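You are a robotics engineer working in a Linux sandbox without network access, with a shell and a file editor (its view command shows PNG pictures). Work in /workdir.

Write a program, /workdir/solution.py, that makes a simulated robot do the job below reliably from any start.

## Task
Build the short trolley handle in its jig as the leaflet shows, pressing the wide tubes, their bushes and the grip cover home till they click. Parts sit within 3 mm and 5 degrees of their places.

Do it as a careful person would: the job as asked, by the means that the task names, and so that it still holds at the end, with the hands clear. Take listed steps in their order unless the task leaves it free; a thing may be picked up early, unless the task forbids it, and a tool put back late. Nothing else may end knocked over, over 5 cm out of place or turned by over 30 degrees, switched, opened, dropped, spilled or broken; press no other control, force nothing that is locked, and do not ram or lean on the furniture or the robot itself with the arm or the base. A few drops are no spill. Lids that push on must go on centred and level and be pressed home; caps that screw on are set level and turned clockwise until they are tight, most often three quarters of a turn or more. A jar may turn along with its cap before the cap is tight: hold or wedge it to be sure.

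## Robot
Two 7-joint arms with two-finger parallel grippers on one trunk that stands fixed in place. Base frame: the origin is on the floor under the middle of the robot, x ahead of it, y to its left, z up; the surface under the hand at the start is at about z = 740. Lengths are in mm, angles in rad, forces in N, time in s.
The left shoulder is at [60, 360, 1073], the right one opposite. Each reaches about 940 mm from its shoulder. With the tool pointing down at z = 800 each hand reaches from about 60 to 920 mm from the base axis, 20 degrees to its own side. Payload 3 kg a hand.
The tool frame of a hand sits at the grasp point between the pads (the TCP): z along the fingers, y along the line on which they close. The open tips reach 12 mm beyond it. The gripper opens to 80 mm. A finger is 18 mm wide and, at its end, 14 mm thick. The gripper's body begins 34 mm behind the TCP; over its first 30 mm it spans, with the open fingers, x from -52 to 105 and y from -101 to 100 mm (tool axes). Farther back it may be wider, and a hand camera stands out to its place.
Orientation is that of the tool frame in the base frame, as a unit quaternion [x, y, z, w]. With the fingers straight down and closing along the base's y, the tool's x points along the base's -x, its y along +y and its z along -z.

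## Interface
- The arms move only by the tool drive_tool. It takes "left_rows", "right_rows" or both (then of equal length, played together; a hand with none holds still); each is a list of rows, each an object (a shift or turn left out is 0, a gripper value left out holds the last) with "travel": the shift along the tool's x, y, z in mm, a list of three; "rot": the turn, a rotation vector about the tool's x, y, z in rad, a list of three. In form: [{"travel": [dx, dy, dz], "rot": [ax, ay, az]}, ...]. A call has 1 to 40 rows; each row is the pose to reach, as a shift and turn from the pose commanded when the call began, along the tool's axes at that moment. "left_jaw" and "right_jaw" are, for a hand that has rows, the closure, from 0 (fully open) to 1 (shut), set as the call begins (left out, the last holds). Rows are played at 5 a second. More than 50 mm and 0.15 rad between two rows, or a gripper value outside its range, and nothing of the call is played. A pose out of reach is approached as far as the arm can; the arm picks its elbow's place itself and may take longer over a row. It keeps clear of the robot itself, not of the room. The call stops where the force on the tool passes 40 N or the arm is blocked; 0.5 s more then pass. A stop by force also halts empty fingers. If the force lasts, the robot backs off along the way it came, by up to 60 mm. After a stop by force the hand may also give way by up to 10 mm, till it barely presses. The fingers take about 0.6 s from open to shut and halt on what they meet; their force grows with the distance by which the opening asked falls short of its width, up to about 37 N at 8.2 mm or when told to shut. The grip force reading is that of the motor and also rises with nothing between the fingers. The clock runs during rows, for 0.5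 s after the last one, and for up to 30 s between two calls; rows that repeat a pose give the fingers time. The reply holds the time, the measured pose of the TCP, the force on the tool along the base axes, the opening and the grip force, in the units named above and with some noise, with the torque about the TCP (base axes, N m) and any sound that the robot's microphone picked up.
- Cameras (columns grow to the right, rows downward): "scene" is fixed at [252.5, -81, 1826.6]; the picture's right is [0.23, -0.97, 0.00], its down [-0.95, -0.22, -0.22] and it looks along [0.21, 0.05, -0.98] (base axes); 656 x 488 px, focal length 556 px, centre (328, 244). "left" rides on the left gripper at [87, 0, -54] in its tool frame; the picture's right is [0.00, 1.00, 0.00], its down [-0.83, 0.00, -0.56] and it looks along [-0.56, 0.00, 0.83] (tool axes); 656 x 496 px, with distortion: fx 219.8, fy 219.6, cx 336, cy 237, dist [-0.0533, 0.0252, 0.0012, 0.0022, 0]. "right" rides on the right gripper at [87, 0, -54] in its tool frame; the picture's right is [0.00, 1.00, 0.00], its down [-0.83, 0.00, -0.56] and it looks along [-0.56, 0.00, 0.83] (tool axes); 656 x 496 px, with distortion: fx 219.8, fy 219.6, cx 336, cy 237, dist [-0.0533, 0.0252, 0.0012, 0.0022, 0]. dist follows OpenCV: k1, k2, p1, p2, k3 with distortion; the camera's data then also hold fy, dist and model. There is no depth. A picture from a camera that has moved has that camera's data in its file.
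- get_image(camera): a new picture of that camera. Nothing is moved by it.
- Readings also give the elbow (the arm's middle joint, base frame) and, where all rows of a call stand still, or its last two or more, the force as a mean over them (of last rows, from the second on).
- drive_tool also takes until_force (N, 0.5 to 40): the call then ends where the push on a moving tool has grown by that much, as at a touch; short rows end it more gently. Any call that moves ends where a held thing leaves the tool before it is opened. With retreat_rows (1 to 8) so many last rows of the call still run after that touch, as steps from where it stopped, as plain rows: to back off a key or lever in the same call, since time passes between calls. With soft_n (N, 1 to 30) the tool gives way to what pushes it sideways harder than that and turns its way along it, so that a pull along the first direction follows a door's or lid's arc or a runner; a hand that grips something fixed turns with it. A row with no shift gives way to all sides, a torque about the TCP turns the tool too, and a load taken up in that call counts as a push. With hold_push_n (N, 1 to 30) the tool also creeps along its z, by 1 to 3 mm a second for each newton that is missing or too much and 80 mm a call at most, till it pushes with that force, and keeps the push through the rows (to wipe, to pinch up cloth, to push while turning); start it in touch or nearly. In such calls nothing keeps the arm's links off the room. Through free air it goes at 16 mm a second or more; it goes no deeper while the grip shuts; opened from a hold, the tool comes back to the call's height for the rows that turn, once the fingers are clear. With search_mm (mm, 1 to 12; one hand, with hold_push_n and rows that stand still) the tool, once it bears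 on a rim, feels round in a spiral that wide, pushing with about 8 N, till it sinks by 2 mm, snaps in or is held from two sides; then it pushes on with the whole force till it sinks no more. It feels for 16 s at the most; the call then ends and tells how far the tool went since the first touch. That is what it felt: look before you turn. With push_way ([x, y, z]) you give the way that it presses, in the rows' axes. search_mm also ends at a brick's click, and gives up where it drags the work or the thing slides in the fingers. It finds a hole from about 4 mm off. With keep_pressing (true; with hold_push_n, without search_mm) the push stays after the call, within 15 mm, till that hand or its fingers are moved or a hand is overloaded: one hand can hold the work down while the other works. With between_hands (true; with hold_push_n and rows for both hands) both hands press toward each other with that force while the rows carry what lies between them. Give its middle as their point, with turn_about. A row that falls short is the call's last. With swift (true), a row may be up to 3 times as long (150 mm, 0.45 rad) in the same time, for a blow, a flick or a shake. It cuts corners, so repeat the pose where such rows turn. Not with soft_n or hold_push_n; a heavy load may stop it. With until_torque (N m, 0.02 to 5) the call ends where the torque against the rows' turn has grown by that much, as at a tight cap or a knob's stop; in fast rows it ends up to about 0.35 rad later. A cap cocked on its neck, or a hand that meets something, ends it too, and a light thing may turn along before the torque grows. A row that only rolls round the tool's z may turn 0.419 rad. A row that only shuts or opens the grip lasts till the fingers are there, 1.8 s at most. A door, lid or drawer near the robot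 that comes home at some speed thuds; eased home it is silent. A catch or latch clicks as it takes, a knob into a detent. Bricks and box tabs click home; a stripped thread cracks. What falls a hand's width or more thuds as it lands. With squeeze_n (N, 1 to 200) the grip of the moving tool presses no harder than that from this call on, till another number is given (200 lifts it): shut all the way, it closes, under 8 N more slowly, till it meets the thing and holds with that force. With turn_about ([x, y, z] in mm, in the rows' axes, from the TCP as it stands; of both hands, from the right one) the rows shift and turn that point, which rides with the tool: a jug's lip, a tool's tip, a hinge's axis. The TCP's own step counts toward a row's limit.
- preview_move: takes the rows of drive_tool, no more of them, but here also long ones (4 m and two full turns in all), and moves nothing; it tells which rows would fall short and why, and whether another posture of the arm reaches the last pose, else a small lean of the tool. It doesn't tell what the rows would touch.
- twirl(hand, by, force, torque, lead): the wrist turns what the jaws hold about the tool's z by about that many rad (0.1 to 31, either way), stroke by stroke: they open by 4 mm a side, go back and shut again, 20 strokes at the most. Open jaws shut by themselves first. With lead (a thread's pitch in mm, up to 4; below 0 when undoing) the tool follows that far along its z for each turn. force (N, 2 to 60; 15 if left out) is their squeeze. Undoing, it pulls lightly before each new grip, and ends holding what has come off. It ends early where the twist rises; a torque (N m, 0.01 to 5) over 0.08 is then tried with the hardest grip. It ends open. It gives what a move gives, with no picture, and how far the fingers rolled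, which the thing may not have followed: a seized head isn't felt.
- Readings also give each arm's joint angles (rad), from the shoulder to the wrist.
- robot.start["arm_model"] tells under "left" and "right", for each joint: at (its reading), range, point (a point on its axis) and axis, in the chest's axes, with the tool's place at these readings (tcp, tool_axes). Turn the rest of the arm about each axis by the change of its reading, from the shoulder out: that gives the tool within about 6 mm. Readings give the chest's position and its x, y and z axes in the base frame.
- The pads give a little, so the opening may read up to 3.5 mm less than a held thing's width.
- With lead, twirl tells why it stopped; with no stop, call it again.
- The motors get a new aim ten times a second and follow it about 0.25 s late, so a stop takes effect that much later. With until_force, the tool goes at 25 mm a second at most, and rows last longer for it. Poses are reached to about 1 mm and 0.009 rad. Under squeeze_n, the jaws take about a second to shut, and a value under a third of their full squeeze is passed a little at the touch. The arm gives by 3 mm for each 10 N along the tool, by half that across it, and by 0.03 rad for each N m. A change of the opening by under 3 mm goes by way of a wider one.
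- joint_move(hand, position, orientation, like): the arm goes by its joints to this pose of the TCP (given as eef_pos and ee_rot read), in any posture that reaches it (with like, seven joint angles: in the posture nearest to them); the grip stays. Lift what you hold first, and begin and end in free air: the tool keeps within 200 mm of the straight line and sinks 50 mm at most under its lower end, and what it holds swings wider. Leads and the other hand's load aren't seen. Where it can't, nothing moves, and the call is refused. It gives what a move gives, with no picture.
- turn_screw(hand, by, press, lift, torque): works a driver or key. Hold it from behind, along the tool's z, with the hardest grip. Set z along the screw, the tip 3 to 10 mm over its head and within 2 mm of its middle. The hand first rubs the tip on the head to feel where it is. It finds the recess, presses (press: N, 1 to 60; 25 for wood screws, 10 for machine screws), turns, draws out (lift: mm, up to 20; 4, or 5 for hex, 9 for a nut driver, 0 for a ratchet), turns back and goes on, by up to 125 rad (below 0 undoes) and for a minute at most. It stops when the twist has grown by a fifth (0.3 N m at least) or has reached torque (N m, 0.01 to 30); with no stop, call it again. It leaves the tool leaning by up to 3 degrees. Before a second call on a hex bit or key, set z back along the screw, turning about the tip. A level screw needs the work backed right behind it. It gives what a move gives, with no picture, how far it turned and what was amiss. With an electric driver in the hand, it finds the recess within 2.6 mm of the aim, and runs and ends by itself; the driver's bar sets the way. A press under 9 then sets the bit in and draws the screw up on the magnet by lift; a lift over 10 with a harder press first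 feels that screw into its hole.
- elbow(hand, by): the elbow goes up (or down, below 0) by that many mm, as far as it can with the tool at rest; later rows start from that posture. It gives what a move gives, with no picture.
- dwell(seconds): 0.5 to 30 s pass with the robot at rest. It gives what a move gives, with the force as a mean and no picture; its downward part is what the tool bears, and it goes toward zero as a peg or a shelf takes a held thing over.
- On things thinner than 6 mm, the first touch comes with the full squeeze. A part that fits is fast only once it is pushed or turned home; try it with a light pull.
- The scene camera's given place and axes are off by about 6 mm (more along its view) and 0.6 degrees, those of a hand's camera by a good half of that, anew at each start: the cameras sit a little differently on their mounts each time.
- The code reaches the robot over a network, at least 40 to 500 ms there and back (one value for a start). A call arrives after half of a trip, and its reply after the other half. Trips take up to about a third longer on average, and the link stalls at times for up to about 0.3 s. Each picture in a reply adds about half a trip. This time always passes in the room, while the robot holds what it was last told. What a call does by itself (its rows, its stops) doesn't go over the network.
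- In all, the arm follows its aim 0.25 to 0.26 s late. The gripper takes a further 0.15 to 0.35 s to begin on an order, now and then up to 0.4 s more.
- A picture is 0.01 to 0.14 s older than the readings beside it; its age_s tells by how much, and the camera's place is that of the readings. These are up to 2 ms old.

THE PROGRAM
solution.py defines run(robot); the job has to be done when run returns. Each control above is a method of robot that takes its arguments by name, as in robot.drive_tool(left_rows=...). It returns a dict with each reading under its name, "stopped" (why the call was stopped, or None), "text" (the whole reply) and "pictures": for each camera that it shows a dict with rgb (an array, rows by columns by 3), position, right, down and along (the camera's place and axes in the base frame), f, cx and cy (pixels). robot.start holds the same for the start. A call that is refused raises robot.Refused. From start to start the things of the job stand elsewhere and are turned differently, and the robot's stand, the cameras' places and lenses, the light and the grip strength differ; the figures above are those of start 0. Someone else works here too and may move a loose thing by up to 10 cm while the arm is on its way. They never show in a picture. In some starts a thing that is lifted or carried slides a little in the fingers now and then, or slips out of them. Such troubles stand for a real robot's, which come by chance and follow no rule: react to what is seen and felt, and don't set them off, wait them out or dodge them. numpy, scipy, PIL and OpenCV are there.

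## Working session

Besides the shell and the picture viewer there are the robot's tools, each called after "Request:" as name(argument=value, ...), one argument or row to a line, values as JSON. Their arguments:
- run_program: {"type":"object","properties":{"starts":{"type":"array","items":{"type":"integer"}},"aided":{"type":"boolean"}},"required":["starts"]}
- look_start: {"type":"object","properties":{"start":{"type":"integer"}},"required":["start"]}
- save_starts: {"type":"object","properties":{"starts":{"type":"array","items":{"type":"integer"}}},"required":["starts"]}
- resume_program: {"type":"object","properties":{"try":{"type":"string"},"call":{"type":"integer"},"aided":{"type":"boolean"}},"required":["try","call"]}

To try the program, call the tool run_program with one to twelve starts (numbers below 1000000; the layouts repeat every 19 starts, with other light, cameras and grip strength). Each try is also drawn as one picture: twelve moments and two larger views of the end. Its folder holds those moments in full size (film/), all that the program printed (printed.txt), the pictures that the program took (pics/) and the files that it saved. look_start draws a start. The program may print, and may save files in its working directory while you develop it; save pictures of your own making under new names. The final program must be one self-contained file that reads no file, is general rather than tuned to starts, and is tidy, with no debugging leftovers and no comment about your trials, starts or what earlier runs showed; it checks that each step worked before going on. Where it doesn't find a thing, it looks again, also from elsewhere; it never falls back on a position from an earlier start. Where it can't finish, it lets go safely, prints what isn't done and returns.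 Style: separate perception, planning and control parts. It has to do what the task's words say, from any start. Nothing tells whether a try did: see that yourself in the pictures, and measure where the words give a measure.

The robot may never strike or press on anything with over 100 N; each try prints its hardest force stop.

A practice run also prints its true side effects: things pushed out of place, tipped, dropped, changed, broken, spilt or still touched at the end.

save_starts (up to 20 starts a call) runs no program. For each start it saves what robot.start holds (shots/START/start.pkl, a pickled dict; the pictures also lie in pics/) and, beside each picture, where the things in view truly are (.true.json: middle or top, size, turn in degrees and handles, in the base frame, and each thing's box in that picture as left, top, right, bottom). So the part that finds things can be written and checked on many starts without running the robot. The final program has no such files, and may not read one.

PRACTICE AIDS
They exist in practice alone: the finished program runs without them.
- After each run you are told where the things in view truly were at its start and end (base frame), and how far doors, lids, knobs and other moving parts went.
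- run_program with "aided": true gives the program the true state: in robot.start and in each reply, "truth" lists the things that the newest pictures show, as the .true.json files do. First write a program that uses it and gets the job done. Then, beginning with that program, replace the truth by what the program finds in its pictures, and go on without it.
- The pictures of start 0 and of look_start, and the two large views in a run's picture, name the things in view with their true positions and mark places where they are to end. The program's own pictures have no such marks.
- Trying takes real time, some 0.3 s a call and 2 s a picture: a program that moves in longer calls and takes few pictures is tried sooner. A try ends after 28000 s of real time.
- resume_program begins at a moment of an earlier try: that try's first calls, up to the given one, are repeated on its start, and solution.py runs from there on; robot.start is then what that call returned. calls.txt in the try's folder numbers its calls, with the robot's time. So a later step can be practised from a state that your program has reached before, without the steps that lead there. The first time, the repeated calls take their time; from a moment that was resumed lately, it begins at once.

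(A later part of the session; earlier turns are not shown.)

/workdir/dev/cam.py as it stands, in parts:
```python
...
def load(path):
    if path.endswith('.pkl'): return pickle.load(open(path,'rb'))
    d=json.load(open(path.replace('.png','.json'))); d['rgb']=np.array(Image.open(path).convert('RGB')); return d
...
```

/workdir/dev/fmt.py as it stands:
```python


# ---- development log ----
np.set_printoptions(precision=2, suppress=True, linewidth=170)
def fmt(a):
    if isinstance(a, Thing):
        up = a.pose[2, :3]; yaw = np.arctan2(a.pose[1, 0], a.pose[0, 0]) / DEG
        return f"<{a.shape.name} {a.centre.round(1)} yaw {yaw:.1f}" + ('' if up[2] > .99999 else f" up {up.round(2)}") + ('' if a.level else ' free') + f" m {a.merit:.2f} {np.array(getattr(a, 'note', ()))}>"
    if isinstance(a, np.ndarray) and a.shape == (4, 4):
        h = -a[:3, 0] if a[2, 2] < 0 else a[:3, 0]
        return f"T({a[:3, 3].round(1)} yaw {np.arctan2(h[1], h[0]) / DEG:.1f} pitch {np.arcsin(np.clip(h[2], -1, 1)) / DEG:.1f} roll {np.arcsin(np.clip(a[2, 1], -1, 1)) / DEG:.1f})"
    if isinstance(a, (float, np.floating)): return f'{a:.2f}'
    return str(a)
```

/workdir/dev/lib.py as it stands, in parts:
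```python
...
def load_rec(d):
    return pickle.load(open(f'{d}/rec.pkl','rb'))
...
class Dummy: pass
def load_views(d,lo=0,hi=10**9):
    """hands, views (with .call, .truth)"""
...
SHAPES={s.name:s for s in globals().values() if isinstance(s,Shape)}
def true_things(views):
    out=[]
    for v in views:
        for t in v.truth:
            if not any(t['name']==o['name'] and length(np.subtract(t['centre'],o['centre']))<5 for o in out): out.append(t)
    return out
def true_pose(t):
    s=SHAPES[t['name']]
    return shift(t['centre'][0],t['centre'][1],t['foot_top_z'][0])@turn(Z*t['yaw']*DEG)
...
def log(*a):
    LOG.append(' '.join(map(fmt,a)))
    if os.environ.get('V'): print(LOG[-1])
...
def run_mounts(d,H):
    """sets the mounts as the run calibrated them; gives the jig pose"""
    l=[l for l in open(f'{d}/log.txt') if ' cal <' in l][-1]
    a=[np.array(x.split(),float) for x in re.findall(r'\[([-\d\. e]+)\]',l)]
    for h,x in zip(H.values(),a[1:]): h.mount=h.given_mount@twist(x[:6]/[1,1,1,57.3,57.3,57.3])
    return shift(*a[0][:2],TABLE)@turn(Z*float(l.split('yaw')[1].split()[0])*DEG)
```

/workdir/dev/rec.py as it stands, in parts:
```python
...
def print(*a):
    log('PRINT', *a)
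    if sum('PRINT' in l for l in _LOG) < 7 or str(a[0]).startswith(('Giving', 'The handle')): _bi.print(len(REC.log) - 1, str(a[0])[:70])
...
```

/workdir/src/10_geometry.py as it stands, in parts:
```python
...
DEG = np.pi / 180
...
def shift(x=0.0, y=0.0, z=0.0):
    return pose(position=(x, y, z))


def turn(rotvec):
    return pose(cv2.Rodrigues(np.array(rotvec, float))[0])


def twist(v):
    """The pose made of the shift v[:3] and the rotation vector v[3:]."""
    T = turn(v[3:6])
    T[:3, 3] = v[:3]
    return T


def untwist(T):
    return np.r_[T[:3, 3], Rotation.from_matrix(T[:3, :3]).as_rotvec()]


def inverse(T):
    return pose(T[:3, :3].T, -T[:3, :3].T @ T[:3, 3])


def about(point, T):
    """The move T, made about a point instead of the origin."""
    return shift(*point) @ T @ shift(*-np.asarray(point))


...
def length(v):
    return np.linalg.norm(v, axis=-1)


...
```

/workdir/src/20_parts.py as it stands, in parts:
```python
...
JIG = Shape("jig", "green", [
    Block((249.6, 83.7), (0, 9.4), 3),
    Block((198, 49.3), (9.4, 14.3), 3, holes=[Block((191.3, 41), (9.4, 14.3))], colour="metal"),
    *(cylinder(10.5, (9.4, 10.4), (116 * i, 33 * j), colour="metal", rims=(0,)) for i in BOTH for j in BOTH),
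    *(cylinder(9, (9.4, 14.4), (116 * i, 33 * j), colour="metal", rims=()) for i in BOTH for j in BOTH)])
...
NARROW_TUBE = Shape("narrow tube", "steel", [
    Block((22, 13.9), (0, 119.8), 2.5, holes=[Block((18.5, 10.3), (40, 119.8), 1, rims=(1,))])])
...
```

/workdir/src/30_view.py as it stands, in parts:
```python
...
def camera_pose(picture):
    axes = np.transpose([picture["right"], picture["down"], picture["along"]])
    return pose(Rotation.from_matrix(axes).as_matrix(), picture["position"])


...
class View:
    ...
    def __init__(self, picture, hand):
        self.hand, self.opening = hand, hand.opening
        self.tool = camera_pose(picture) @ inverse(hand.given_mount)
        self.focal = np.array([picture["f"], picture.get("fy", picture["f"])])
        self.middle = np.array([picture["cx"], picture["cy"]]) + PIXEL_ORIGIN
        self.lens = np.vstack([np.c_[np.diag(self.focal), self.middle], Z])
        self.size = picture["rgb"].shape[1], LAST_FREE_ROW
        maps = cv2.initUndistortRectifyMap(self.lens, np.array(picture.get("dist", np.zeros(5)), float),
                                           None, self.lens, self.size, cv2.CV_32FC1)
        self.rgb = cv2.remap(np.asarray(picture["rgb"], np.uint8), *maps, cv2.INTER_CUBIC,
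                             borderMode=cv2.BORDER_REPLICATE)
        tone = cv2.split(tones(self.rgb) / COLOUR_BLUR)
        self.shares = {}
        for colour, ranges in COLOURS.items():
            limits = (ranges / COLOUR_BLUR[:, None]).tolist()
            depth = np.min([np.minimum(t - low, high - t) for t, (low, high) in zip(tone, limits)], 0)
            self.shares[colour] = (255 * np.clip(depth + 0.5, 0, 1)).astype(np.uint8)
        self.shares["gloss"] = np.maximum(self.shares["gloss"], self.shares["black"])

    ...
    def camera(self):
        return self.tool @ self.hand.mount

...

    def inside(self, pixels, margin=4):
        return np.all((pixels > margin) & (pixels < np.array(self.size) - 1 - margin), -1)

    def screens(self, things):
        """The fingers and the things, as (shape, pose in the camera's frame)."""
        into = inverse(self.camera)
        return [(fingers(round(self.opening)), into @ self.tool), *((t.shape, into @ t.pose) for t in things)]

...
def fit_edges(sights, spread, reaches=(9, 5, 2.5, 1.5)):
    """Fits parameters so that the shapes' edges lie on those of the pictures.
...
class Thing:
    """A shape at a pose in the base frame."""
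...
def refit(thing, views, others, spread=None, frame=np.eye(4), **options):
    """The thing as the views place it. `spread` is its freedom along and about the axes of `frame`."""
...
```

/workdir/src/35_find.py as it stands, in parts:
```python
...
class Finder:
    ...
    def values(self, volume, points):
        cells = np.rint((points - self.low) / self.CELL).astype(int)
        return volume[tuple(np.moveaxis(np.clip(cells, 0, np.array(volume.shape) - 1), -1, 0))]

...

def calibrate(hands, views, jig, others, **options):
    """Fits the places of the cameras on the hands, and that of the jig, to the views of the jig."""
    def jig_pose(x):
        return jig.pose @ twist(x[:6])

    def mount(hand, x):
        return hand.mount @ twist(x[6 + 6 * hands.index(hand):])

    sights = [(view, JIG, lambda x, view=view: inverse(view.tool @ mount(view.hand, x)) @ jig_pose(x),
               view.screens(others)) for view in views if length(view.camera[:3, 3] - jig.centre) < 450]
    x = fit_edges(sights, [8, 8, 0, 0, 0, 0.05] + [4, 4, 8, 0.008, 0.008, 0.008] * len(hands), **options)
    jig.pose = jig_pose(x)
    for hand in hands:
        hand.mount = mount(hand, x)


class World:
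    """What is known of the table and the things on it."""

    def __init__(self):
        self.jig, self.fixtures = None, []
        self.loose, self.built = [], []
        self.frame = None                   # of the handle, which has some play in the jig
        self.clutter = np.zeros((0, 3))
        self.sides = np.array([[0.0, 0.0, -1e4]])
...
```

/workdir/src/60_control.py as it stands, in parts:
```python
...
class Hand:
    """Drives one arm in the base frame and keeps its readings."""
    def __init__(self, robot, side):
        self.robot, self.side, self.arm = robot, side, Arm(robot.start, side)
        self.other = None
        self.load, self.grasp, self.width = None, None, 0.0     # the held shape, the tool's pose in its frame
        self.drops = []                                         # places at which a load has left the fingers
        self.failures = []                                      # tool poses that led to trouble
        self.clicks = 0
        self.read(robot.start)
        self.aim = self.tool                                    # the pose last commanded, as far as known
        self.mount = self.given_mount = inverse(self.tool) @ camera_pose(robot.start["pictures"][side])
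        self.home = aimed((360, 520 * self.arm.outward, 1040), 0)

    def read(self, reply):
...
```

View /workdir/pics/m.png

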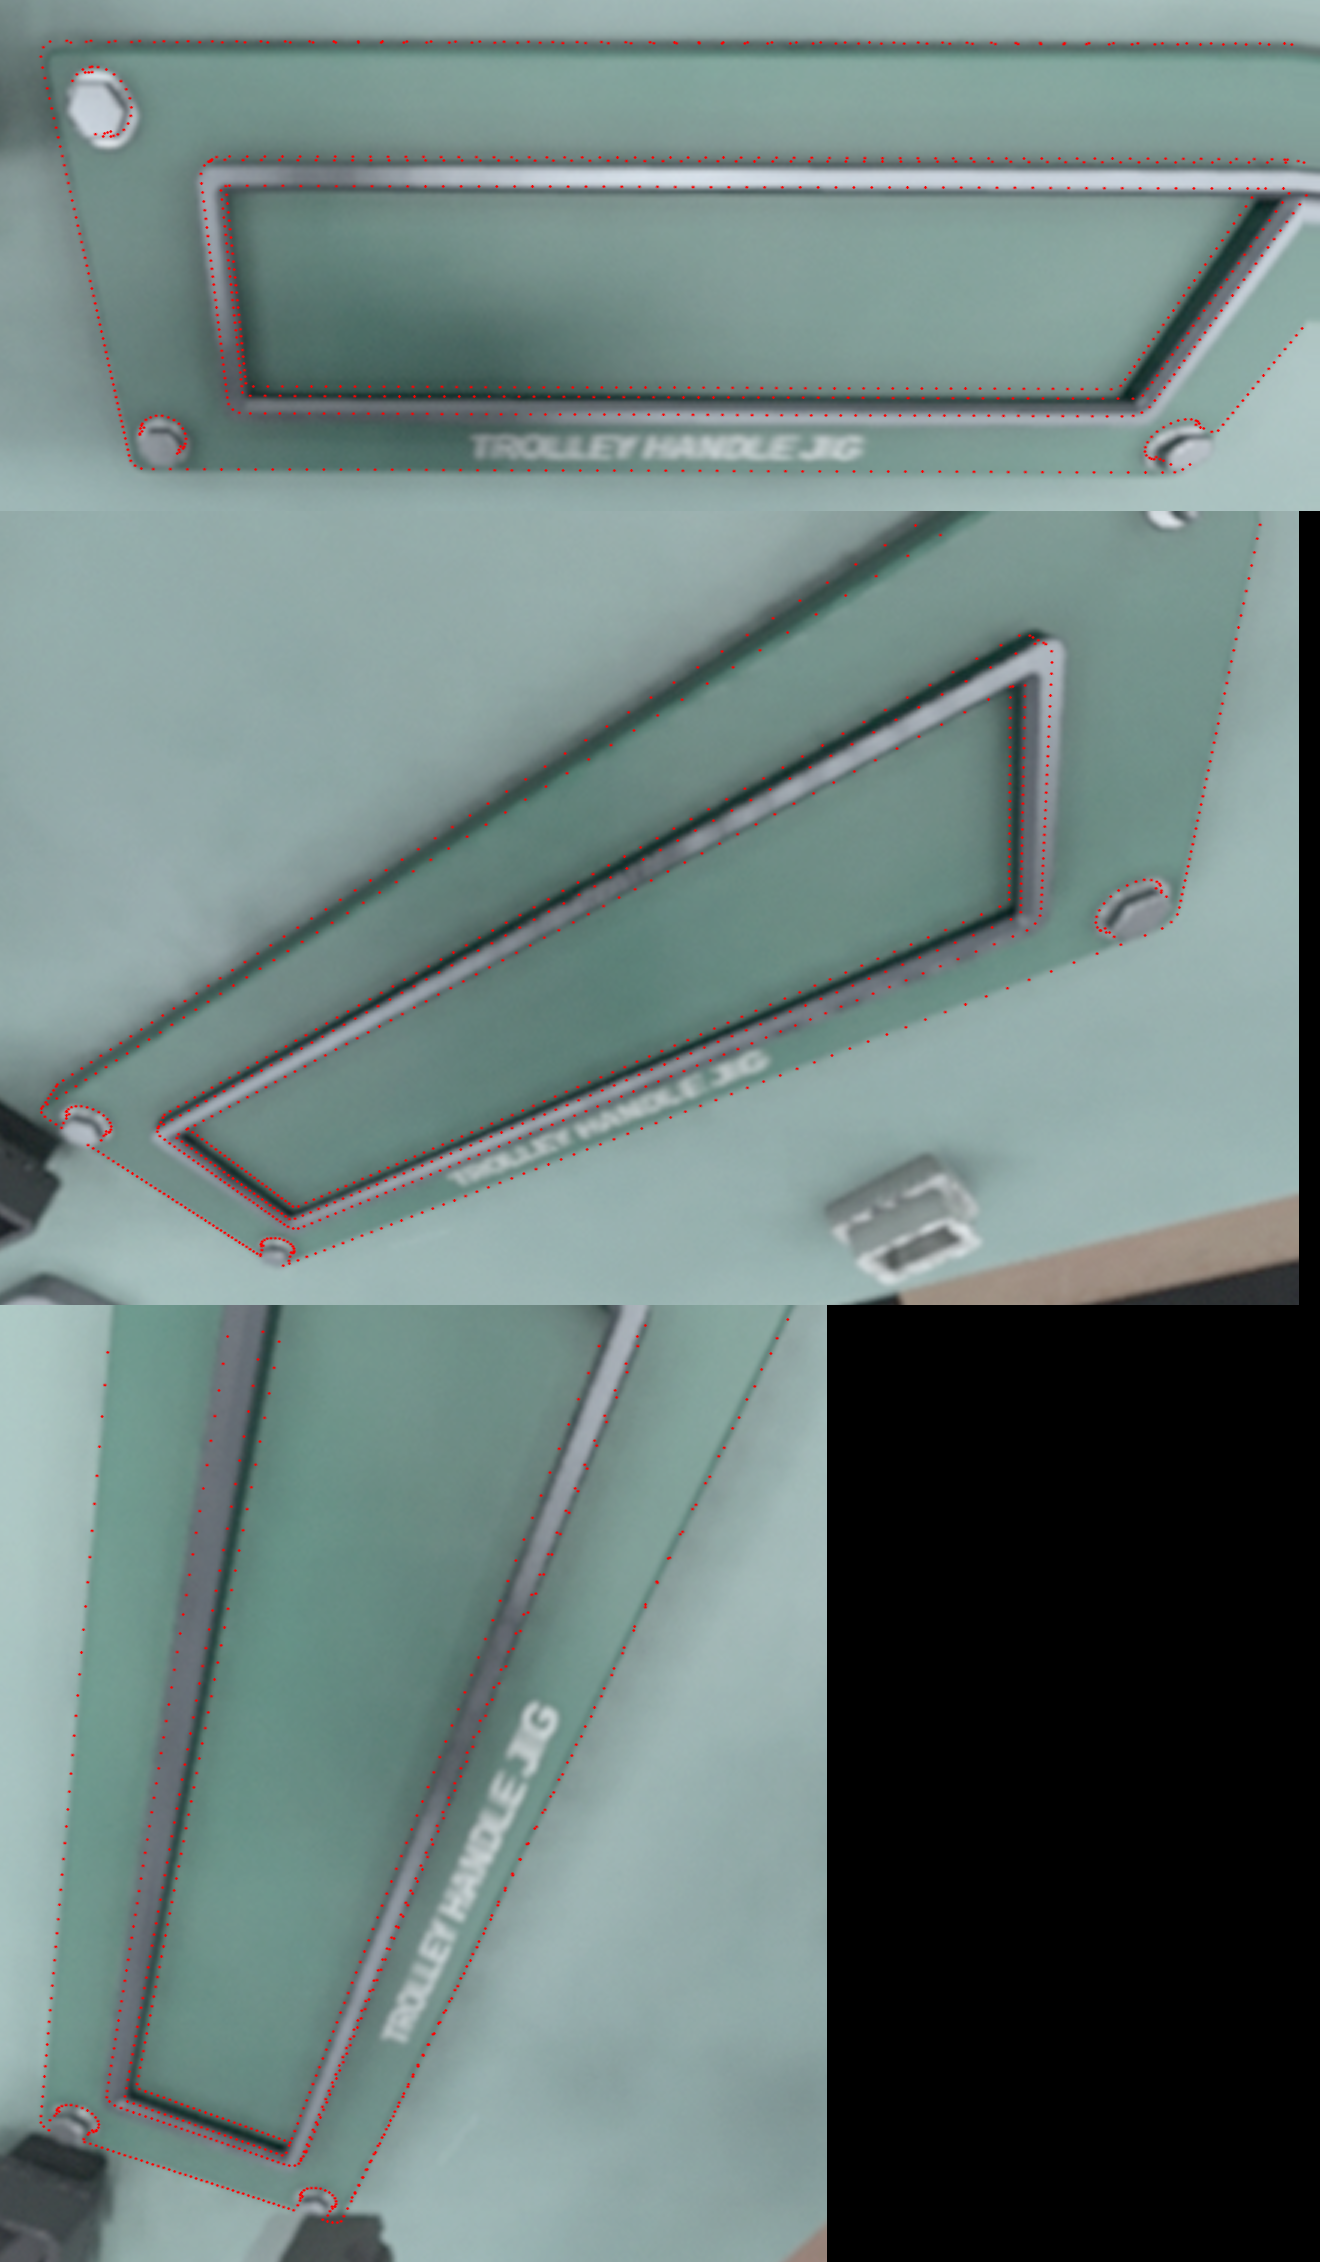

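```bash
cd /workdir; cat > /tmp/q.py <<'E'
exec(open('/workdir/dev/lib.py').read())
rec=load_rec(sys.argv[1])
rb=Dummy(); rb.start=rec[0][2]; H={s:Hand(rb,s) for s in('left','right')}
for h in H.values(): print(untwist(h.given_mount))
for k,(n,kw,r) in enumerate(rec[:120]):
    if 'left_eef_pos' in r:
        for h in H.values(): h.read(r)
        last=r
    if n=='get_image' and k>30:
        h=H[kw['camera']]; T=camera_pose(r['pictures'][h.side])@inverse(h.mount); d=untwist(inverse(h.tool)@T); print(k,h.side,fmt(T),(T-h.tool)[:3,3],d[3:]/DEG,r['pictures'][h.side]['age_s'],last['chest position'],np.array(last['chest axes'])[[0,0,1],[1,2,2]]*1000)
for c in H: print({k:(list(v) if k=='dist' else v) for k,v in rec[0][2]['pictures'][c].items() if k in('f','fy','cx','cy','dist')})
E
python /tmp/q.py runs/017_start0; cat dev/dims.py | head -60
```

```text
[ 87.4   -0.7  -52.8   -0.47  -0.47   1.52]
[ 85.8   -0.9  -53.3   -0.47  -0.47   1.52]
32 right T([ 605.7   39.3 1035.8] yaw -149.9 pitch -14.7 roll -0.0) [ 1.51 -1.52  0.16] [-0.13 -0.21  0.1 ] 0.033 [0.0, -0.0, 1073.1] [0. 0. 0.]
35 right T([ 716.7 -112.5 1075. ] yaw 59.9 pitch 0.1 roll -0.0) [-0.34 -0.84 -1.29] [-0.05  0.02 -0.02] 0.048 [0.0, -0.0, 1073.1] [0. 0. 0.]
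37 right T([ 502.2 -469.9 1037.2] yaw -30.2 pitch 0.1 roll -0.2) [ 0.3   0.55 -0.38] [0.11 0.06 0.02] 0.031 [-0.1, -0.0, 1073.1] [-0.1  0.   0. ]
39 right T([ 630.9 -285.1 1073.4] yaw 59.7 pitch -15.0 roll -0.1) [-0.93 -1.04 -0.28] [-0.03  0.04  0.06] 0.032 [0.0, -0.0, 1073.1] [0.1 0.  0. ]
41 right T([ 711.4 -196.7 1037.4] yaw 149.9 pitch 0.1 roll 0.2) [ 0.42 -1.96 -0.38] [-0.01 -0.14  0.04] 0.036 [0.0, -0.0, 1073.1] [0. 0. 0.]
43 right T([491.1  69.  829.7] yaw 179.9 pitch 0.0 roll -0.1) [ 1.16 -2.26 -0.04] [-0.09 -0.27  0.07] 0.048 [0.0, -0.0, 1073.1] [0.1 0.  0. ]
45 right T([531.2   1.2 853.1] yaw 150.1 pitch 18.3 roll 0.3) [ 0.73 -1.94 -0.24] [-0.12 -0.2  -0.03] 0.043 [0.1, -0.0, 1073.1] [ 0.  -0.1  0. ]
47 right T([452.6  -0.3 830.6] yaw 120.0 pitch 0.5 roll 0.1) [ 0.07 -2.39 -0.51] [-0.14 -0.11 -0.02] 0.038 [0.1, -0.0, 1073.1] [ 0.  -0.1  0. ]
49 right T([571.5  -1.8 845.2] yaw -0.1 pitch 0.0 roll 0.0) [-0.69  0.23 -0.09] [-0.01 -0.   -0.06] 0.042 [0.0, -0.1, 1073.1] [0.  0.  0.1]
52 left T([536.5 -79.1 831.2] yaw -30.1 pitch -0.0 roll -0.1) [ 0.7  -0.22 -0.81] [-0.02 -0.08 -0.05] 0.043 [0.0, -0.0, 1073.1] [-0.1  0.1 -0.1]
54 left T([579.2  55.7 843.8] yaw -30.2 pitch 17.8 roll -0.1) [-0.15 -0.74 -0.1 ] [ 0.07  0.07 -0.05] 0.034 [0.0, -0.0, 1073.1] [0.1 0.  0. ]
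56 left T([605.1 -47.  835.4] yaw -90.0 pitch 0.0 roll 0.1) [-0.14 -2.04 -0.13] [-0.01 -0.13 -0.15] 0.049 [0.0, -0.0, 1073.1] [ 0.   0.  -0.1]
58 left T([488.1 -75.8 837.9] yaw -180.0 pitch 0.1 roll -0.2) [-1.61 -1.57 -0.02] [-0.04 -0.23 -0.03] 0.027 [0.0, -0.0, 1073.1] [0. 0. 0.]
60 left T([472.4 191.3 871.6] yaw -120.0 pitch -0.0 roll -0.1) [-0.96 -2.4   0.2 ] [ 0.18 -0.1   0.08] 0.041 [0.0, -0.0, 1073.1] [0.1 0.  0.1]
69 left T([416.4 264.6 797.2] yaw -96.4 pitch 0.2 roll -0.5) [-0.36 -1.96 -0.03] [ 0.05 -0.08 -0.1 ] 0.046 [0.0, -0.0, 1073.1] [0. 0. 0.]
77 left T([532.6  -0.4 873.2] yaw -89.9 pitch 0.1 roll -0.3) [ 0.02 -1.52 -0.01] [ 0.13 -0.13 -0.04] 0.037 [0.0, -0.0, 1073.1] [-0.1  0.  -0.1]
91 left T([535.   -1.7 806.5] yaw -89.8 pitch 0.2 roll -0.1) [-0.17 -2.   -0.47] [ 0.03 -0.13  0.01] 0.045 [0.0, -0.0, 1073.1] [0. 0. 0.]
93 left T([565.2 -18.2 878.7] yaw -29.8 pitch -0.0 roll -0.4) [ 0.08 -1.04 -0.65] [-0.    0.01  0.03] 0.043 [0.0, -0.0, 1073.1] [0. 0. 0.]
96 right T([710.1 -99.4 889.3] yaw 90.0 pitch -0.1 roll 0.1) [ 0.02 -1.73 -0.01] [-0.06 -0.1   0.05] 0.051 [0.0, -0.0, 1073.1] [0.1 0.  0. ]
102 right T([ 626.4 -130.5  843.6] yaw 44.8 pitch 0.1 roll -0.3) [-0.8  -0.73 -0.46] [-0.03  0.03 -0.01] 0.035 [0.1, -0.0, 1073.1] [0. 0. 0.]
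116 right T([536.5 -71.1 908.6] yaw 90.3 pitch -0.7 roll 0.3) [-0.24 -1.56 -0.23] [-0.12 -0.11  0.07] 0.038 [0.0, -0.0, 1073.1] [0. 0. 0.]
{'f': 219.8, 'cx': 336.0, 'cy': 237.0, 'fy': 219.6, 'dist': [np.float64(-0.0533), np.float64(0.0252), np.float64(0.0012), np.float64(0.0022), np.float64(0.0)]}
{'f': 219.8, 'cx': 336.0, 'cy': 237.0, 'fy': 219.6, 'dist': [np.float64(-0.0533), np.float64(0.0252), np.float64(0.0012), np.float64(0.0022), np.float64(0.0)]}
exec(open('dev/lib.py').read())
B=Block
def jig(d):
    return Shape('jig',0,[B((d['L'],d['W']),(0,d['h']),3),
      B((d['fl'],d['fw']),(d['h'],d['fh']),3,holes=[B((d['il'],d['iw']),(d['h'],d['fh']),0.5)])]+
      [B((d['wd'],)*2,(d['h'],d['h']+1),d['wd']/2,(sx*d['bx'],sy*d['by']),rims=(0,)) for sx in(1,-1) for sy in (1,-1)]+
      [B((9,9),(d['h'],d['h']+5),4.5,(sx*d['bx'],sy*d['by']),rims=()) for sx in(1,-1) for sy in (1,-1)])
def foot(d):
    return Shape('foot',0,[B((d['L'],d['W']),(0,d['h']),3)]+[B((d['sl'],d['sw']),(d['h'],d['H']),3,(s*d['c'],0),holes=[B((d['cl'],d['cw']),(d['ch'],d['H']),1.5,(s*d['c'],0),rims=(1,)),B((d['il'],d['iw']),(d['fl'],d['ch']),0,(s*d['c'],0))]) for s in (1,-1)])
def bezel(d):
    return Shape('bezel',0,[B((d['L'],d['W']),(0,d['H']),6,holes=[b for s in (1,-1) for b in [B((d['cl'],d['cw']),(d['ch'],d['H']),0,(s*d['c'],0),rims=(1,)),B((d['il'],d['iw']),(d['lo'],d['ch']),0,(s*d['c'],0)),B((d['cl']+4,d['cw']+4),(0,d['lo']),0,(s*d['c'],0),rims=())]])])
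def cover(d):
    return Shape('cover',0,[B((d['L'],d['W']),(0,d['H']),6,holes=[B((d['il'],d['iw']),(d['lo'],d['H'])),B((170,28),(0,d['lo']),rims=())])])
def shell(d):
    return Shape('shell',0,[B((d['L'],d['W']),(d['z0'],d['z1']),6,holes=[B((d['il'],d['iw']),(d['fl'],d['z1']))]+[B((d['hs'],)*2,(d['z0'],d['fl']),0,(s*d['c'],0),rims=(1,)) for s in (1,-1)])]+
      [B((d['sl'],d['sw']),(0,d['z0']),3,(s*d['c'],0)) for s in (1,-1)]+
      [B((d['pd'],)*2,(d['fl'],d['ph']),d['pd']/2,(s*d['px'],0)) for s in (1,-1)]+
      [B((d['gl'],d['gw']),(d['fl'],d['gh']),0,(s*d['gx'],t*d['gy'])) for s in (1,-1) for t in (1,-1)]+
      [B((d['el'],d['ew']),(d['fl'],d['gh']),0,(s*d['ex'],0)) for s in (1,-1)])
def bush(d):
    return Shape('bush',0,[B((d['L'],d['W']),(0,d['h']),3,holes=[B((29,21),(0,d['h']),rims=())]),B((d['ul'],d['uw']),(d['h'],d['H']),3,holes=[B((d['cl'],d['cw']),(d['ch'],d['H']),1.5,rims=(1,)),B((d['il'],d['iw']),(d['lo'],d['ch']))])])
def bar(d):
    return Shape('bar',0,[B((d['L'],d['W']),(0,d['h']),1),B((d['ul'],d['uw']),(d['h'],d['H']),3)])
def tube(d):
    return Shape('tube',0,[B((d['L'],d['W']),(0,d['H']),2.5,holes=[B((d['il'],d['iw']),(0,d['H']),1,rims=(1,))])])
def ntube(d):
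    return Shape('tube',0,[B((d['L'],d['W']),(25,d['H']),2.5,rims=(1,),holes=[B((d['il'],d['iw']),(0,d['H']),1,rims=(1,))])])
def rod(d):
    return Shape('rod',0,[B((d['L'],d['L']),(25,d['H']),d['L']/2,rims=(1,))])
def stand(d):
    bl=[B((d['L'],d['W']),(0,d['h']),3)]
    for t in (30,-30):
        bl+=[B((d['wl'],d['ww']),(d['h'],d['wh']),3,(d['wx'],t),holes=[B((d['wil'],d['wiw']),(d['h'],d['wh']),0,(d['wx'],t))]),
             B((d['nl'],d['nw']),(d['h'],d['nh']),3,(d['nx'],t)),B((22,14),(d['nh'],128),2.5,(d['nx'],t),rims=()),
             B((d['rd'],)*2,(d['h'],d['rh']),d['rd']/2,(d['rx'],t)),B((6,6),(d['rh'],113),3,(d['rx'],t),rims=())]
    return Shape('stand',0,bl)
def sstand(d):
    return Shape('ss',0,[B((d['L'],d['W']),(0,d['h']),3)]+[B((d['pd'],)*2,(d['h'],d['H']),d['pd']/2,(s*d['px'],0)) for s in (1,-1)])
O={'jig':(jig,dict(L=240,W=84,h=8,fl=197,fw=47,fh=14,il=191,iw=41,wd=12,bx=112,by=34),(529,4,740,90.5)),
'foot':(foot,dict(L=190,W=40,h=14,sl=36,sw=28,H=34,c=70,cl=32,cw=24,ch=32.5,il=29,iw=21,fl=14),(414,187,740,-88)),
'bezel':(bezel,dict(L=192,W=40,H=12,c=70,cl=34,cw=26,ch=10.5,il=31,iw=23,lo=2),(569,405,740,-23)),
'cover':(cover,dict(L=176,W=34,H=19,il=38,iw=16,lo=16),(664,204,740,63)),
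'shell':(shell,dict(L=176,W=34,z0=12,z1=30,il=171,iw=29,fl=16,hs=9,c=70,sl=30,sw=22,pd=6,ph=26,px=30,gl=4,gw=6,gh=44,gx=51,gy=11,el=5,ew=13,ex=82),(567,246,740,89)),
'bush':(bush,dict(L=36,W=28,h=10,ul=30,uw=22,H=22,cl=26,cw=18,ch=20.5,il=23,iw=15,lo=8),(682,30,740,-127)),
'bar':(bar,dict(L=156,W=14,h=5,ul=36,uw=14,H=20),(420,-384,740,-86)),
'tube':(tube,dict(L=28,W=20,H=80,il=25,iw=17),(424,2,740,-10)),
'ntube':(ntube,dict(L=22,W=14,H=120,il=19,iw=11),(627,-227,748,-96)),
'rod':(rod,dict(L=6,H=105),(621,-287,748,-96)),
'stand':(stand,dict(L=184,W=116,h=8,wl=36,ww=28,wh=22,wx=-64,wil=30,wiw=22,nl=30,nw=22,nh=26,nx=4,rd=14,rh=30,rx=64),(657,-226,740,-96)),
'sstand':(sstand,dict(L=80,W=36,h=6,pd=6,H=16,px=20),(495,-352,740,-90))}
class DE(Edges):
    def __init__(s,view,shape,T,screens):
        super().__init__(view,shape,T,screens); s.eye=inverse(T)[:3,3]
        P=shape.edges(s.eye)[0]; s.n=len(P)
        s.idx=cKDTree(P).query(s.points)[1] if len(s.points) else []
def P0(k): x,y,z,a=O[k][2]; return shift(x,y,z)@turn(Z*a*DEG)
def solve(keys,views,mount,poses,dims,free_mount,reaches=(8,5,3,2,2,1.5),dimsig=2.0,use='camera',free6=False,extra=()):
    names=[(k,n) for k in keys for n in ['_x','_y','_a']+(['_z','_r','_p'] if free6 else [])+list(dims[k])]
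    sig=np.array([{'_x':5,'_y':5,'_a':.05,'_z':5,'_r':.05,'_p':.05}.get(n,dimsig) for k,n in names]+([3,3,3,.01,.01,.01]*2 if free_mount else []))
    tot=np.zeros(len(sig))
```

```bash
cd /workdir; python - <<'E'
s=open('src/30_view.py').read()
s=s.replace('''        self.hand, self.opening = hand, hand.opening
        self.tool = camera_pose(picture) @ inverse(hand.given_mount)
''','''        self.hand, self.tool, self.opening = hand, hand.tool, hand.opening
''')
open('src/30_view.py','w').write(s)
s=open('src/60_control.py').read()
s=s.replace('''        self.mount = self.given_mount = inverse(self.tool) @ camera_pose(robot.start["pictures"][side])
''','''        self.mount = inverse(self.tool) @ camera_pose(robot.start["pictures"][side])
        self.given_mount = self.mount  # DEV
''')
open('src/60_control.py','w').write(s)
E
cat >> dev/lib.py <<'E'
def true_scene(views):
    tt=true_things(views); things=[Thing(SHAPES[t['name']],true_pose(t)) for t in tt if t['name'] in SHAPES and t['tilt']==0 and t['name']!='leaflet']
    ss=[t for t in tt if t['name']=='spring stand'][0]
    return things+[Thing(JIG,shift(ss['centre'][0]+40,ss['centre'][1]+352,740)@turn(Z*90*DEG))]
def show_mount(h): return untwist(inverse(h.given_mount)@h.mount)*[1,1,1,57.3,57.3,57.3]
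E
cat > /tmp/q.py <<'E'
exec(open('/workdir/dev/lib.py').read())
d=sys.argv[1]; H,views=load_views(d,0,58); J=run_mounts(d,H)
things=true_scene(views); JT=things[-1].pose; jig=Thing(JIG,JT)
for i in range(3):
    calibrate(list(H.values()),views,jig,things[:-1],reaches=(4,2.5,1.5,1.5)); print(fmt(jig.pose),*map(show_mount,H.values()))
ims=[]
for v in views:
    if v.call<36: continue
    use=[t for t in things if length(t.centre-v.camera[:3,3])<520 and not t.shape.round and 'stand' not in t.shape.name]
    sights=[(v,t.shape,lambda x,t=t:inverse(v.camera@twist(x))@t.pose,v.screens([o for o in things if o is not t])) for t in use]
    x=fit_edges(sights,[5,5,5,.02,.02,.02],(4,2.5,1.5,1.5))
    y=refit(things[-1],[v],things[:-1],reaches=(4,2.5,1.5))
    print(v.call,v.hand.side,fmt(v.tool),untwist(inverse(v.hand.given_mount)@v.hand.mount@twist(x))*[1,1,1,57.3,57.3,57.3],len(use),'jig',(y.pose-JT)[:2,3],'%.2f'%y.merit)
E
python /tmp/q.py runs/017_start0 > /tmp/a.txt & python /tmp/q.py runs/017_start2; wait; cat /tmp/a.txt
```

```text
T([535.1  -0.2 740. ] yaw 89.9 pitch 0.0 roll 0.0) [-0.88  0.72  4.21  0.19  0.17  0.07] [ 1.32 -0.58 -0.59 -0.1   0.07 -0.26]
T([535.1  -0.2 740. ] yaw 89.9 pitch 0.0 roll 0.0) [-0.88  0.72  4.21  0.19  0.17  0.07] [ 1.32 -0.6  -0.6  -0.1   0.07 -0.26]
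T([535.1  -0.2 740. ] yaw 89.9 pitch 0.0 roll 0.0) [-0.88  0.72  4.21  0.19  0.17  0.07] [ 1.32 -0.6  -0.6  -0.1   0.07 -0.26]
37 right T([ 501.9 -470.5 1037.6] yaw -30.2 pitch 0.1 roll -0.1) [ 2.14 -0.18 -1.77  0.19 -0.16 -0.26] 6 jig [ 0.34 -1.21] 0.57
39 right T([ 631.8 -284.1 1073.7] yaw 59.8 pitch -14.9 roll -0.2) [ 0.7  -0.89  0.4   0.18  0.16 -0.05] 7 jig [-0.98  1.69] 0.56
41 right T([ 711.  -194.7 1037.8] yaw 150.0 pitch -0.1 roll 0.2) [ 1.09 -2.1   0.32 -0.17  0.11 -0.12] 7 jig [-1.43  1.49] 0.58
43 right T([489.9  71.3 829.7] yaw 180.0 pitch -0.2 roll -0.2) [-0.71 -2.09  0.49 -0.56  0.31 -0.17] 12 jig [1.46 0.9 ] 0.44
45 right T([530.5   3.1 853.3] yaw 150.0 pitch 18.1 roll 0.2) [-0.2   0.1  -0.3  -0.    0.39 -0.15] 12 jig [ 0.16 -0.21] 0.49
47 right T([452.5   2.1 831.1] yaw 120.0 pitch 0.4 roll -0.0) [ 0.77  0.02 -0.4   0.21  0.31 -0.18] 12 jig [0.22 1.94] 0.63
49 right T([572.2  -2.  845.3] yaw -0.1 pitch -0.0 roll 0.0) [ 0.81  0.07 -0.75  0.18  0.18 -0.25] 12 jig [0.15 0.22] 0.70
52 left T([535.8 -78.9 832. ] yaw -30.2 pitch -0.1 roll -0.1) [-0.71  0.43  4.23  0.17  0.31 -0.02] 12 jig [ 0.09 -0.62] 0.71
54 left T([579.4  56.4 843.9] yaw -30.3 pitch 17.9 roll -0.0) [-1.27  0.73  4.42  0.3   0.15 -0.1 ] 12 jig [0.21 0.4 ] 0.66
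56 left T([605.2 -45.  835.5] yaw -90.2 pitch -0.1 roll 0.1) [-1.02  0.87  4.4   0.24  0.25 -0.12] 12 jig [0.04 0.1 ] 0.45
58 left T([489.7 -74.2 837.9] yaw 180.0 pitch -0.1 roll -0.2) [-1.51  0.53  4.19  0.12  0.3  -0.04] 12 jig [ 0.17 -0.27] 0.43Traceback (most recent call last):
  File "/tmp/q.py", line 3, in <module>
    things=true_scene(views); JT=things[-1].pose; jig=Thing(JIG,JT)
  File "<string>", line 76, in true_scene
IndexError: list index out of range
```

```bash
cd /workdir; python - <<'E'
s=open('src/30_view.py').read()
s=s.replace('''        tone = cv2.split(tones''','''        whole = cv2.remap(np.ones(picture["rgb"].shape[:2], np.uint8), *maps, cv2.INTER_NEAREST)
        self.field = ndimage.binary_erosion(whole, iterations=5)
        tone = cv2.split(tones''')
s=s.replace('''    def inside(self, pixels, margin=4):
        return np.all((pixels > margin) & (pixels < np.array(self.size) - 1 - margin), -1)
''','''    def inside(self, pixels):
        return self.field[tuple(np.clip(pixels, 0, np.array(self.size) - 1).astype(int).T[::-1])]
''')
open('src/30_view.py','w').write(s)
s=open('src/35_find.py').read()
a,b=s.index("def calibrate"),s.index("class World")
s=s[:a]+'''def calibrate(hands, views, marks, things, reaches):
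    """Fits the places of the cameras on the hands, and those of the marks on the table, to the views."""
    def mount(hand, x):
        return hand.mount @ twist(x[6 * hands.index(hand):])

    def placed(mark, x):
        dx, dy, yaw = x[6 * len(hands):].reshape(-1, 3)[marks.index(mark)]
        return about(mark.centre, twist([dx, dy, 0, 0, 0, yaw])) @ mark.pose

    sights = [(view, mark.shape, lambda x, v=view, mark=mark: inverse(v.tool @ mount(v.hand, x)) @ placed(mark, x),
               view.screens([thing for thing in things if thing is not mark]))
              for view in views for mark in marks if length(view.camera[:3, 3] - mark.centre) < 450]
    x = fit_edges(sights, [4, 4, 8, 0.008, 0.008, 0.008] * len(hands) + [8, 8, 0.05] * len(marks), reaches)
    for mark in marks:
        mark.pose = placed(mark, x)
    for hand in hands:
        hand.mount = mount(hand, x)


'''+s[b:]
open('src/35_find.py','w').write(s)
s=open('dev/lib.py').read()
s=s.replace("ss=[t for t in tt if t['name']=='spring stand'][0]\n    return things+[Thing(JIG,shift(ss['centre'][0]+40,ss['centre'][1]+352,740)@turn(Z*90*DEG))]","return things+[Thing(JIG,pickle.load(open('/workdir/keep/cal0.pkl','rb'))[int(d.split('start')[1])%19][1])]").replace("def true_scene(views)","def true_scene(d,views)")
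open('dev/lib.py','w').write(s)
E
cat > dev/t10.py <<'E'
exec(open('/workdir/dev/lib.py').read())
for d in sys.argv[1:]:
    last=int([l for l in open(f'{d}/log.txt') if ' cal <' in l][-1].split()[0])
    H,views=load_views(d,0,last); J=run_mounts(d,H); hands=list(H.values())
    things=true_scene(d,views); true=[t.pose for t in things]; t0=time.time()
    calibrate(hands,views,things[-1:],things,reaches=(4,2.5,1.5,1.5)); print('jig ',(things[-1].pose-true[-1])[:2,3],*map(show_mount,hands))
    marks=[t for t in things if not t.shape.round and t.shape is not NARROW_TUBE]
    calibrate(hands,views,marks,things,reaches=(4,2.5,1.5,1.5)); print('all ',(things[-1].pose-true[-1])[:2,3],*map(show_mount,hands),'%.0fs'%(time.time()-t0))
    print('   ',*[f"{t.shape.name.split()[-1]}{(t.pose-T)[:2,3].round(1)}" for t,T in zip(things,true) if t in marks])
    print('   ',*[(refit(things[-1],[v],things[:-1],reaches=(4,2.5,1.5)).pose-true[-1])[:2,3].round(1) for v in views[-8:]])
    pickle.dump({k:h.mount for k,h in H.items()},open(f'{d}/mounts.pkl','wb'))
    calibrate(hands,views[:-8],marks,things,reaches=(4,2.5,1.5,1.5)); print('far ',(things[-1].pose-true[-1])[:2,3],*map(show_mount,hands))
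    calibrate(hands,views[-8:],marks,things,reaches=(4,2.5,1.5,1.5)); print('near',(things[-1].pose-true[-1])[:2,3],*map(show_mount,hands))
E
python dev/t10.py runs/017_start[01] > /tmp/a.txt & python dev/t10.py runs/017_start[23]; wait; cat /tmp/a.txt
```

```text
jig  [ 0.02 -0.21] [ 2.11 -1.18 -2.93  0.16 -0.32  0.08] [-1.44  0.98  5.15 -0.16  0.21 -0.09]
all  [-0.01 -0.22] [ 2.12 -0.86 -3.03  0.26 -0.33 -0.02] [-1.57  1.06  5.19 -0.15  0.24 -0.08] 8s
    bracket[-0.6 -0. ] bezel[0.2 0.4] shell[-0.1  0.3] bar[-0.   0.5] cover[0.3 0.5] tube[0.  0.2] bush[ 0.1 -0.4] tube[-0.8 -0.1] bush[-0.5  0.4] stand[-0.1 -0.1] jig[-0.  -0.2]
    [ 0.1 -0.1] [ 0.2 -0.2] [ 0.  -0.5] [-0.  -0.3] [-0.3 -0.8] [-0.  -0.3] [ 0.2 -0.1] [-0.2 -0.1]
far  [-0.45 -0.04] [ 2.28 -0.56 -2.64  0.3  -0.34 -0.09] [-0.94  0.23  4.93 -0.26  0.19 -0.16]
near [ 0.11 -0.22] [ 2.3  -0.51 -3.07  0.34 -0.43  0.04] [-1.65  0.95  5.09 -0.21  0.23 -0.  ]
jig  [-0.04 -0.01] [ 1.22  2.03  2.58 -0.17  0.25 -0.23] [ 0.38  2.3  10.35  0.12  0.01  0.21]
all  [-0.   -0.01] [ 1.29  2.1   2.57 -0.14  0.23 -0.2 ] [ 0.21  2.31 10.44  0.14  0.04  0.18] 10s
    bracket[0.4 0.8] bezel[-0.1  0.2] shell[0.  0.3] bar[-0.3 -0.3] cover[ 0.5 -0.2] tube[0.2 0. ] bush[-0.2 -0. ] tube[-0.5 -0.3] bush[ 0.1 -0.2] stand[-0.2  0. ] stand[0.  0.3] jig[-0. -0.]
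    [0.  0.2] [0.1 0. ] [-0.1 -0.2] [0.2 0.1] [ 0. -0.] [-0.1 -0.1] [0.2 0.1] [-0.  -0.1]
far  [-0.18  0.01] [ 1.71  2.9   3.23  0.03  0.19 -0.3 ] [ 0.54  2.53 10.68  0.17  0.03  0.11]
near [ 0.01 -0.02] [ 1.32  2.18  2.6  -0.13  0.2  -0.16] [ 0.25  2.39 10.37  0.15  0.01  0.25]
jig  [ 0.14 -0.16] [-0.88  0.72  4.21  0.19  0.17  0.07] [ 1.32 -0.58 -0.59 -0.1   0.07 -0.26]
all  [ 0.15 -0.06] [-0.65  0.48  4.12  0.16  0.2  -0.06] [ 0.87 -0.18 -0.34  0.07  0.18 -0.29] 9s
    bracket[-0.7  0.5] bezel[-0.2  0.5] shell[0.1 0.7] bar[-0.3 -0.2] cover[0.4 0. ] tube[ 0.6 -0.4] bush[0.3 0.1] tube[0.9 0.1] bush[-0.3 -0.3] stand[-0.3 -0.7] stand[ 0.2 -0.3] jig[ 0.2 -0.1]
    [1.5 1. ] [ 0.2 -0.1] [0.2 1.4] [0.1 0.2] [-0.1 -0.3] [0.3 0.6] [0.2 0. ] [ 0.2 -0.3]
far  [-0.37  0.46] [-1.51 -0.16  4.44  0.08  0.31 -0.08] [ 0.7   0.81  0.16  0.21  0.2  -0.36]
near [ 0.2  -0.15] [-0.56  0.41  3.96  0.1   0.2  -0.04] [ 0.54 -0.46 -0.66 -0.06  0.28 -0.21]
jig  [-0.04 -0.21] [ 0.6  -0.31 -0.58 -0.3  -0.21 -0.02] [-4.1  -0.07  0.46  0.3   0.08  0.  ]
all  [ 0.03 -0.22] [ 0.9  -0.11 -0.4  -0.26 -0.29 -0.01] [-4.19  0.08  0.46  0.34  0.09  0.02] 7s
    bracket[0.1 0.3] bezel[0.9 0.5] shell[0.6 0.8] bar[-0.4  0.1] cover[0.1 0.2] bush[-0.1 -0.2] tube[-0.  0.] bush[0. 0.] stand[-0.2 -0.3] stand[-0.3  0.1] jig[ 0.  -0.2]
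    [-0.3 -0.2] [0.  0.1] [ 0.  -0.3] [-0.1 -0.3] [ 0.2 -0.6] [0.1 0.2] [ 0.1 -0.4] [ 0.2 -0.2]
far  [-0.14 -0.1 ] [ 0.72 -0.84 -0.51 -0.35 -0.27  0.01] [-4.6   0.23  0.79  0.37  0.16  0.05]
near [ 0.06 -0.25] [ 0.98 -0.25 -0.43 -0.32 -0.31 -0.02] [-4.02  0.06  0.47  0.33  0.04  0.01]
```

```bash
cd /workdir; sed -i "s/DEBUG\['like'\] = .*# DEV/DEBUG['like'] = np.array([colour, spill, lines])  # DEV/" src/30_view.py; for s in 2; do grep -v '   \. \|    ?\|options\|found\|update' runs/017_start$s/log.txt | cut -c1-210 | sed -n 5,32p; done; sed -n '/^ *60 /,/^ *130 /p' runs/017_start2/log.txt | grep 'update\|found' | cut -c1-250
```

```text
  58 PLAN left <foot bracket [458.9 415.8 756.8] yaw -95.2 m 0.80 [0.95 0.   0.67]> cost 3.49 w 39.70 55.70 T([457.3 397.5 758.4] yaw -95.2 pitch -6.0 roll 0.0) -> seat T([585.4 130.9 768.4] yaw -90.1 pitch -6.
  67 lose <foot bracket [459.3 416.2 756.8] yaw -95.2 m 0.24 [0.95 0.   0.67]> [459.29 416.16 756.8 ]
  67 PRINT foot bracket: the part is not where it was
  75 PLAN left <foot bracket [498.9 503.9 756.8] yaw -95.1 m 0.82 [0.98 0.   0.66]> cost 3.26 w 39.70 55.70 T([497.3 485.6 758.4] yaw -95.1 pitch -6.0 roll 0.0) -> seat T([585.4 130.9 768.4] yaw -90.1 pitch -6.
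  94 grasp [ 0.11 -0.02 -0.06] 0.60 [0.94 0.   0.26] [ 1.25 -0.13 -0.38] 0.67 [0.93 0.   0.41] SLID
 103 probe [0. 0.] height 0.99 at [-0.03  0.03  0.99] clicks 0
 105 pressed 0.99 clicks 0
 110 frame T([585.5 148.9 740. ] yaw -89.9 pitch 0.0 roll 0.0)
 110 confirm <foot bracket [585.1 147.9 768.1] yaw -90.2 up [ 0.   -0.01  1.  ] free m 0.78 [0.95 0.   0.6 ]> [-0.34 -1.    1.27] 0.87 0.73
 110 PLAN right <wide tube [ 696.1 -241.9  780. ] yaw 40.2 m 0.76 [0.86 0.02 0.68]> cost 0.19 w 19.80 35.80 T([ 696.1 -241.9  791.2] yaw 40.2 pitch -0.0 roll 0.0) -> seat T([585.6  78.9 817.2] yaw 90.1 pitch -0
 137 grasp [ 0.23 -0.   -0.01] 0.46 [0.93 0.39 0.38] [-5.49  0.46  0.91] 0.45 [0.96 0.46 0.41] 
 140 probe [0. 0.] height 16.70 at [-0.18  0.69 16.7 ] clicks 0
 146 probe [ 0.  -1.6] height 17.90 at [ 0.62 -1.51 17.9 ] clicks 0
 149 probe [-0.   1.6] height 1.30 at [0.22 1.69 1.3 ] clicks 0
 150 pressed 0.10 clicks 1
 155 frame T([586.  149.2 740. ] yaw -90.0 pitch 0.0 roll 0.0)
 155 confirm <wide tube [581.2  79.  806.8] yaw -89.7 up [ 0.01 -0.13  0.99] free m 0.74 [0.94 0.   0.54]> [-4.84 -0.22  0.85] 7.23 0.79
 155 PRINT wide tube: the part does not sit in its place
 164 PLAN left <wide tube [585.9  79.  805.8] yaw -92.1 up [-0.01  0.    1.  ] free m 0.75 [0.97 0.   0.53]> cost 0.47 w 27.70 43.70 T([585.9  79.  817. ] yaw -2.1 pitch -0.0 roll 0.4) -> seat T([586.   79.2 81
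 184 grasp [-0.01 -0.    0.04] 0.25 [0.95 0.75 0.31] [ 8.82  4.55 18.71] 0.35 [0.94 0.56 0.33] SLID
 184 PRINT wide tube: the part has slid in the fingers
 184 PLAN left <wide tube [574.4  79.6 893.6] yaw -89.8 up [-0.   -0.32  0.95] free m 0.00 []> cost 0.23 w 27.60 43.60 T([586.7  79.6 909.1] yaw 0.2 pitch -0.2 roll 0.0) -> seat T([592.7  79.2 824.6] yaw -0.0 p
 186 grasp [-0.5   0.01  0.07] 0.30 [0.91 0.55 0.23] [ -5.59 -10.71  20.04] 0.34 [0.88 0.51 0.31] 
 189 probe [0. 0.] height -0.36 at [ 0.19  0.48 -0.36] clicks 0
 191 pressed -2.58 clicks 0
 191 PRINT wide tube: the part does not click
 191 PLAN left <wide tube [585.5  79.4 803.4] yaw -89.9 free m 0.00 []> cost 0.24 w 27.60 43.60 T([591.7  79.3 821.9] yaw 0.1 pitch 18.5 roll 0.2) -> seat T([592.2  79.2 824.5] yaw -0.0 pitch 18.5 roll -0.0)
 193 grasp [ 0.03 -0.   -0.  ] 0.29 [0.91 0.55 0.22] [ -4.96 -10.51  16.71] 0.34 [0.9  0.54 0.32] 
  60 update <foot bracket [459.3 416.2 756.8] yaw -95.3 m 0.84 [0.96 0.   0.72]> moved [0.36 0.38 0.  ] last 0.84 (np.float64(0.96), np.float64(0.0), np.float64(0.72))
  67 update <foot bracket [459.3 416.2 756.8] yaw -95.2 m 0.24 [0.23 0.11 0.36]> <foot bracket [459.5 416.1 756.3] yaw -95.3 up [ 0.   -0.01  1.  ] free m 0.25 [0.24 0.11 0.37]> moved [-0.01  0.    0.  ] last -0.34 (np.float64(-0.5), np.float64(0.22)
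  75 found <foot bracket [498.9 503.9 756.8] yaw -95.1 m 0.82 [0.98 0.   0.66]>
  77 update <foot bracket [499.5 503.9 756.8] yaw -94.9 m 0.86 [0.96 0.   0.76]> moved [0.51 0.07 0.  ] last 0.86 (np.float64(0.96), np.float64(0.0), np.float64(0.76))
  87 update <foot bracket [498.2 503.3 756.8] yaw -95.0 m 0.72 [0.96 0.   0.47]> moved [-1.27 -0.6   0.  ] last 0.84 (np.float64(0.93), np.float64(0.0), np.float64(0.75))
 113 update <wide tube [ 695.2 -242.2  780. ] yaw 37.8 m 0.79 [0.84 0.   0.73]> moved [-0.88 -0.29  0.  ] last 0.79 (np.float64(0.84), np.float64(0.0), np.float64(0.73))
 122 update <wide tube [ 695.4 -242.3  780. ] yaw 37.8 m 0.78 [0.91 0.03 0.68]> moved [ 0.18 -0.13  0.  ] last 0.75 (np.float64(0.94), np.float64(0.06), np.float64(0.61))
```

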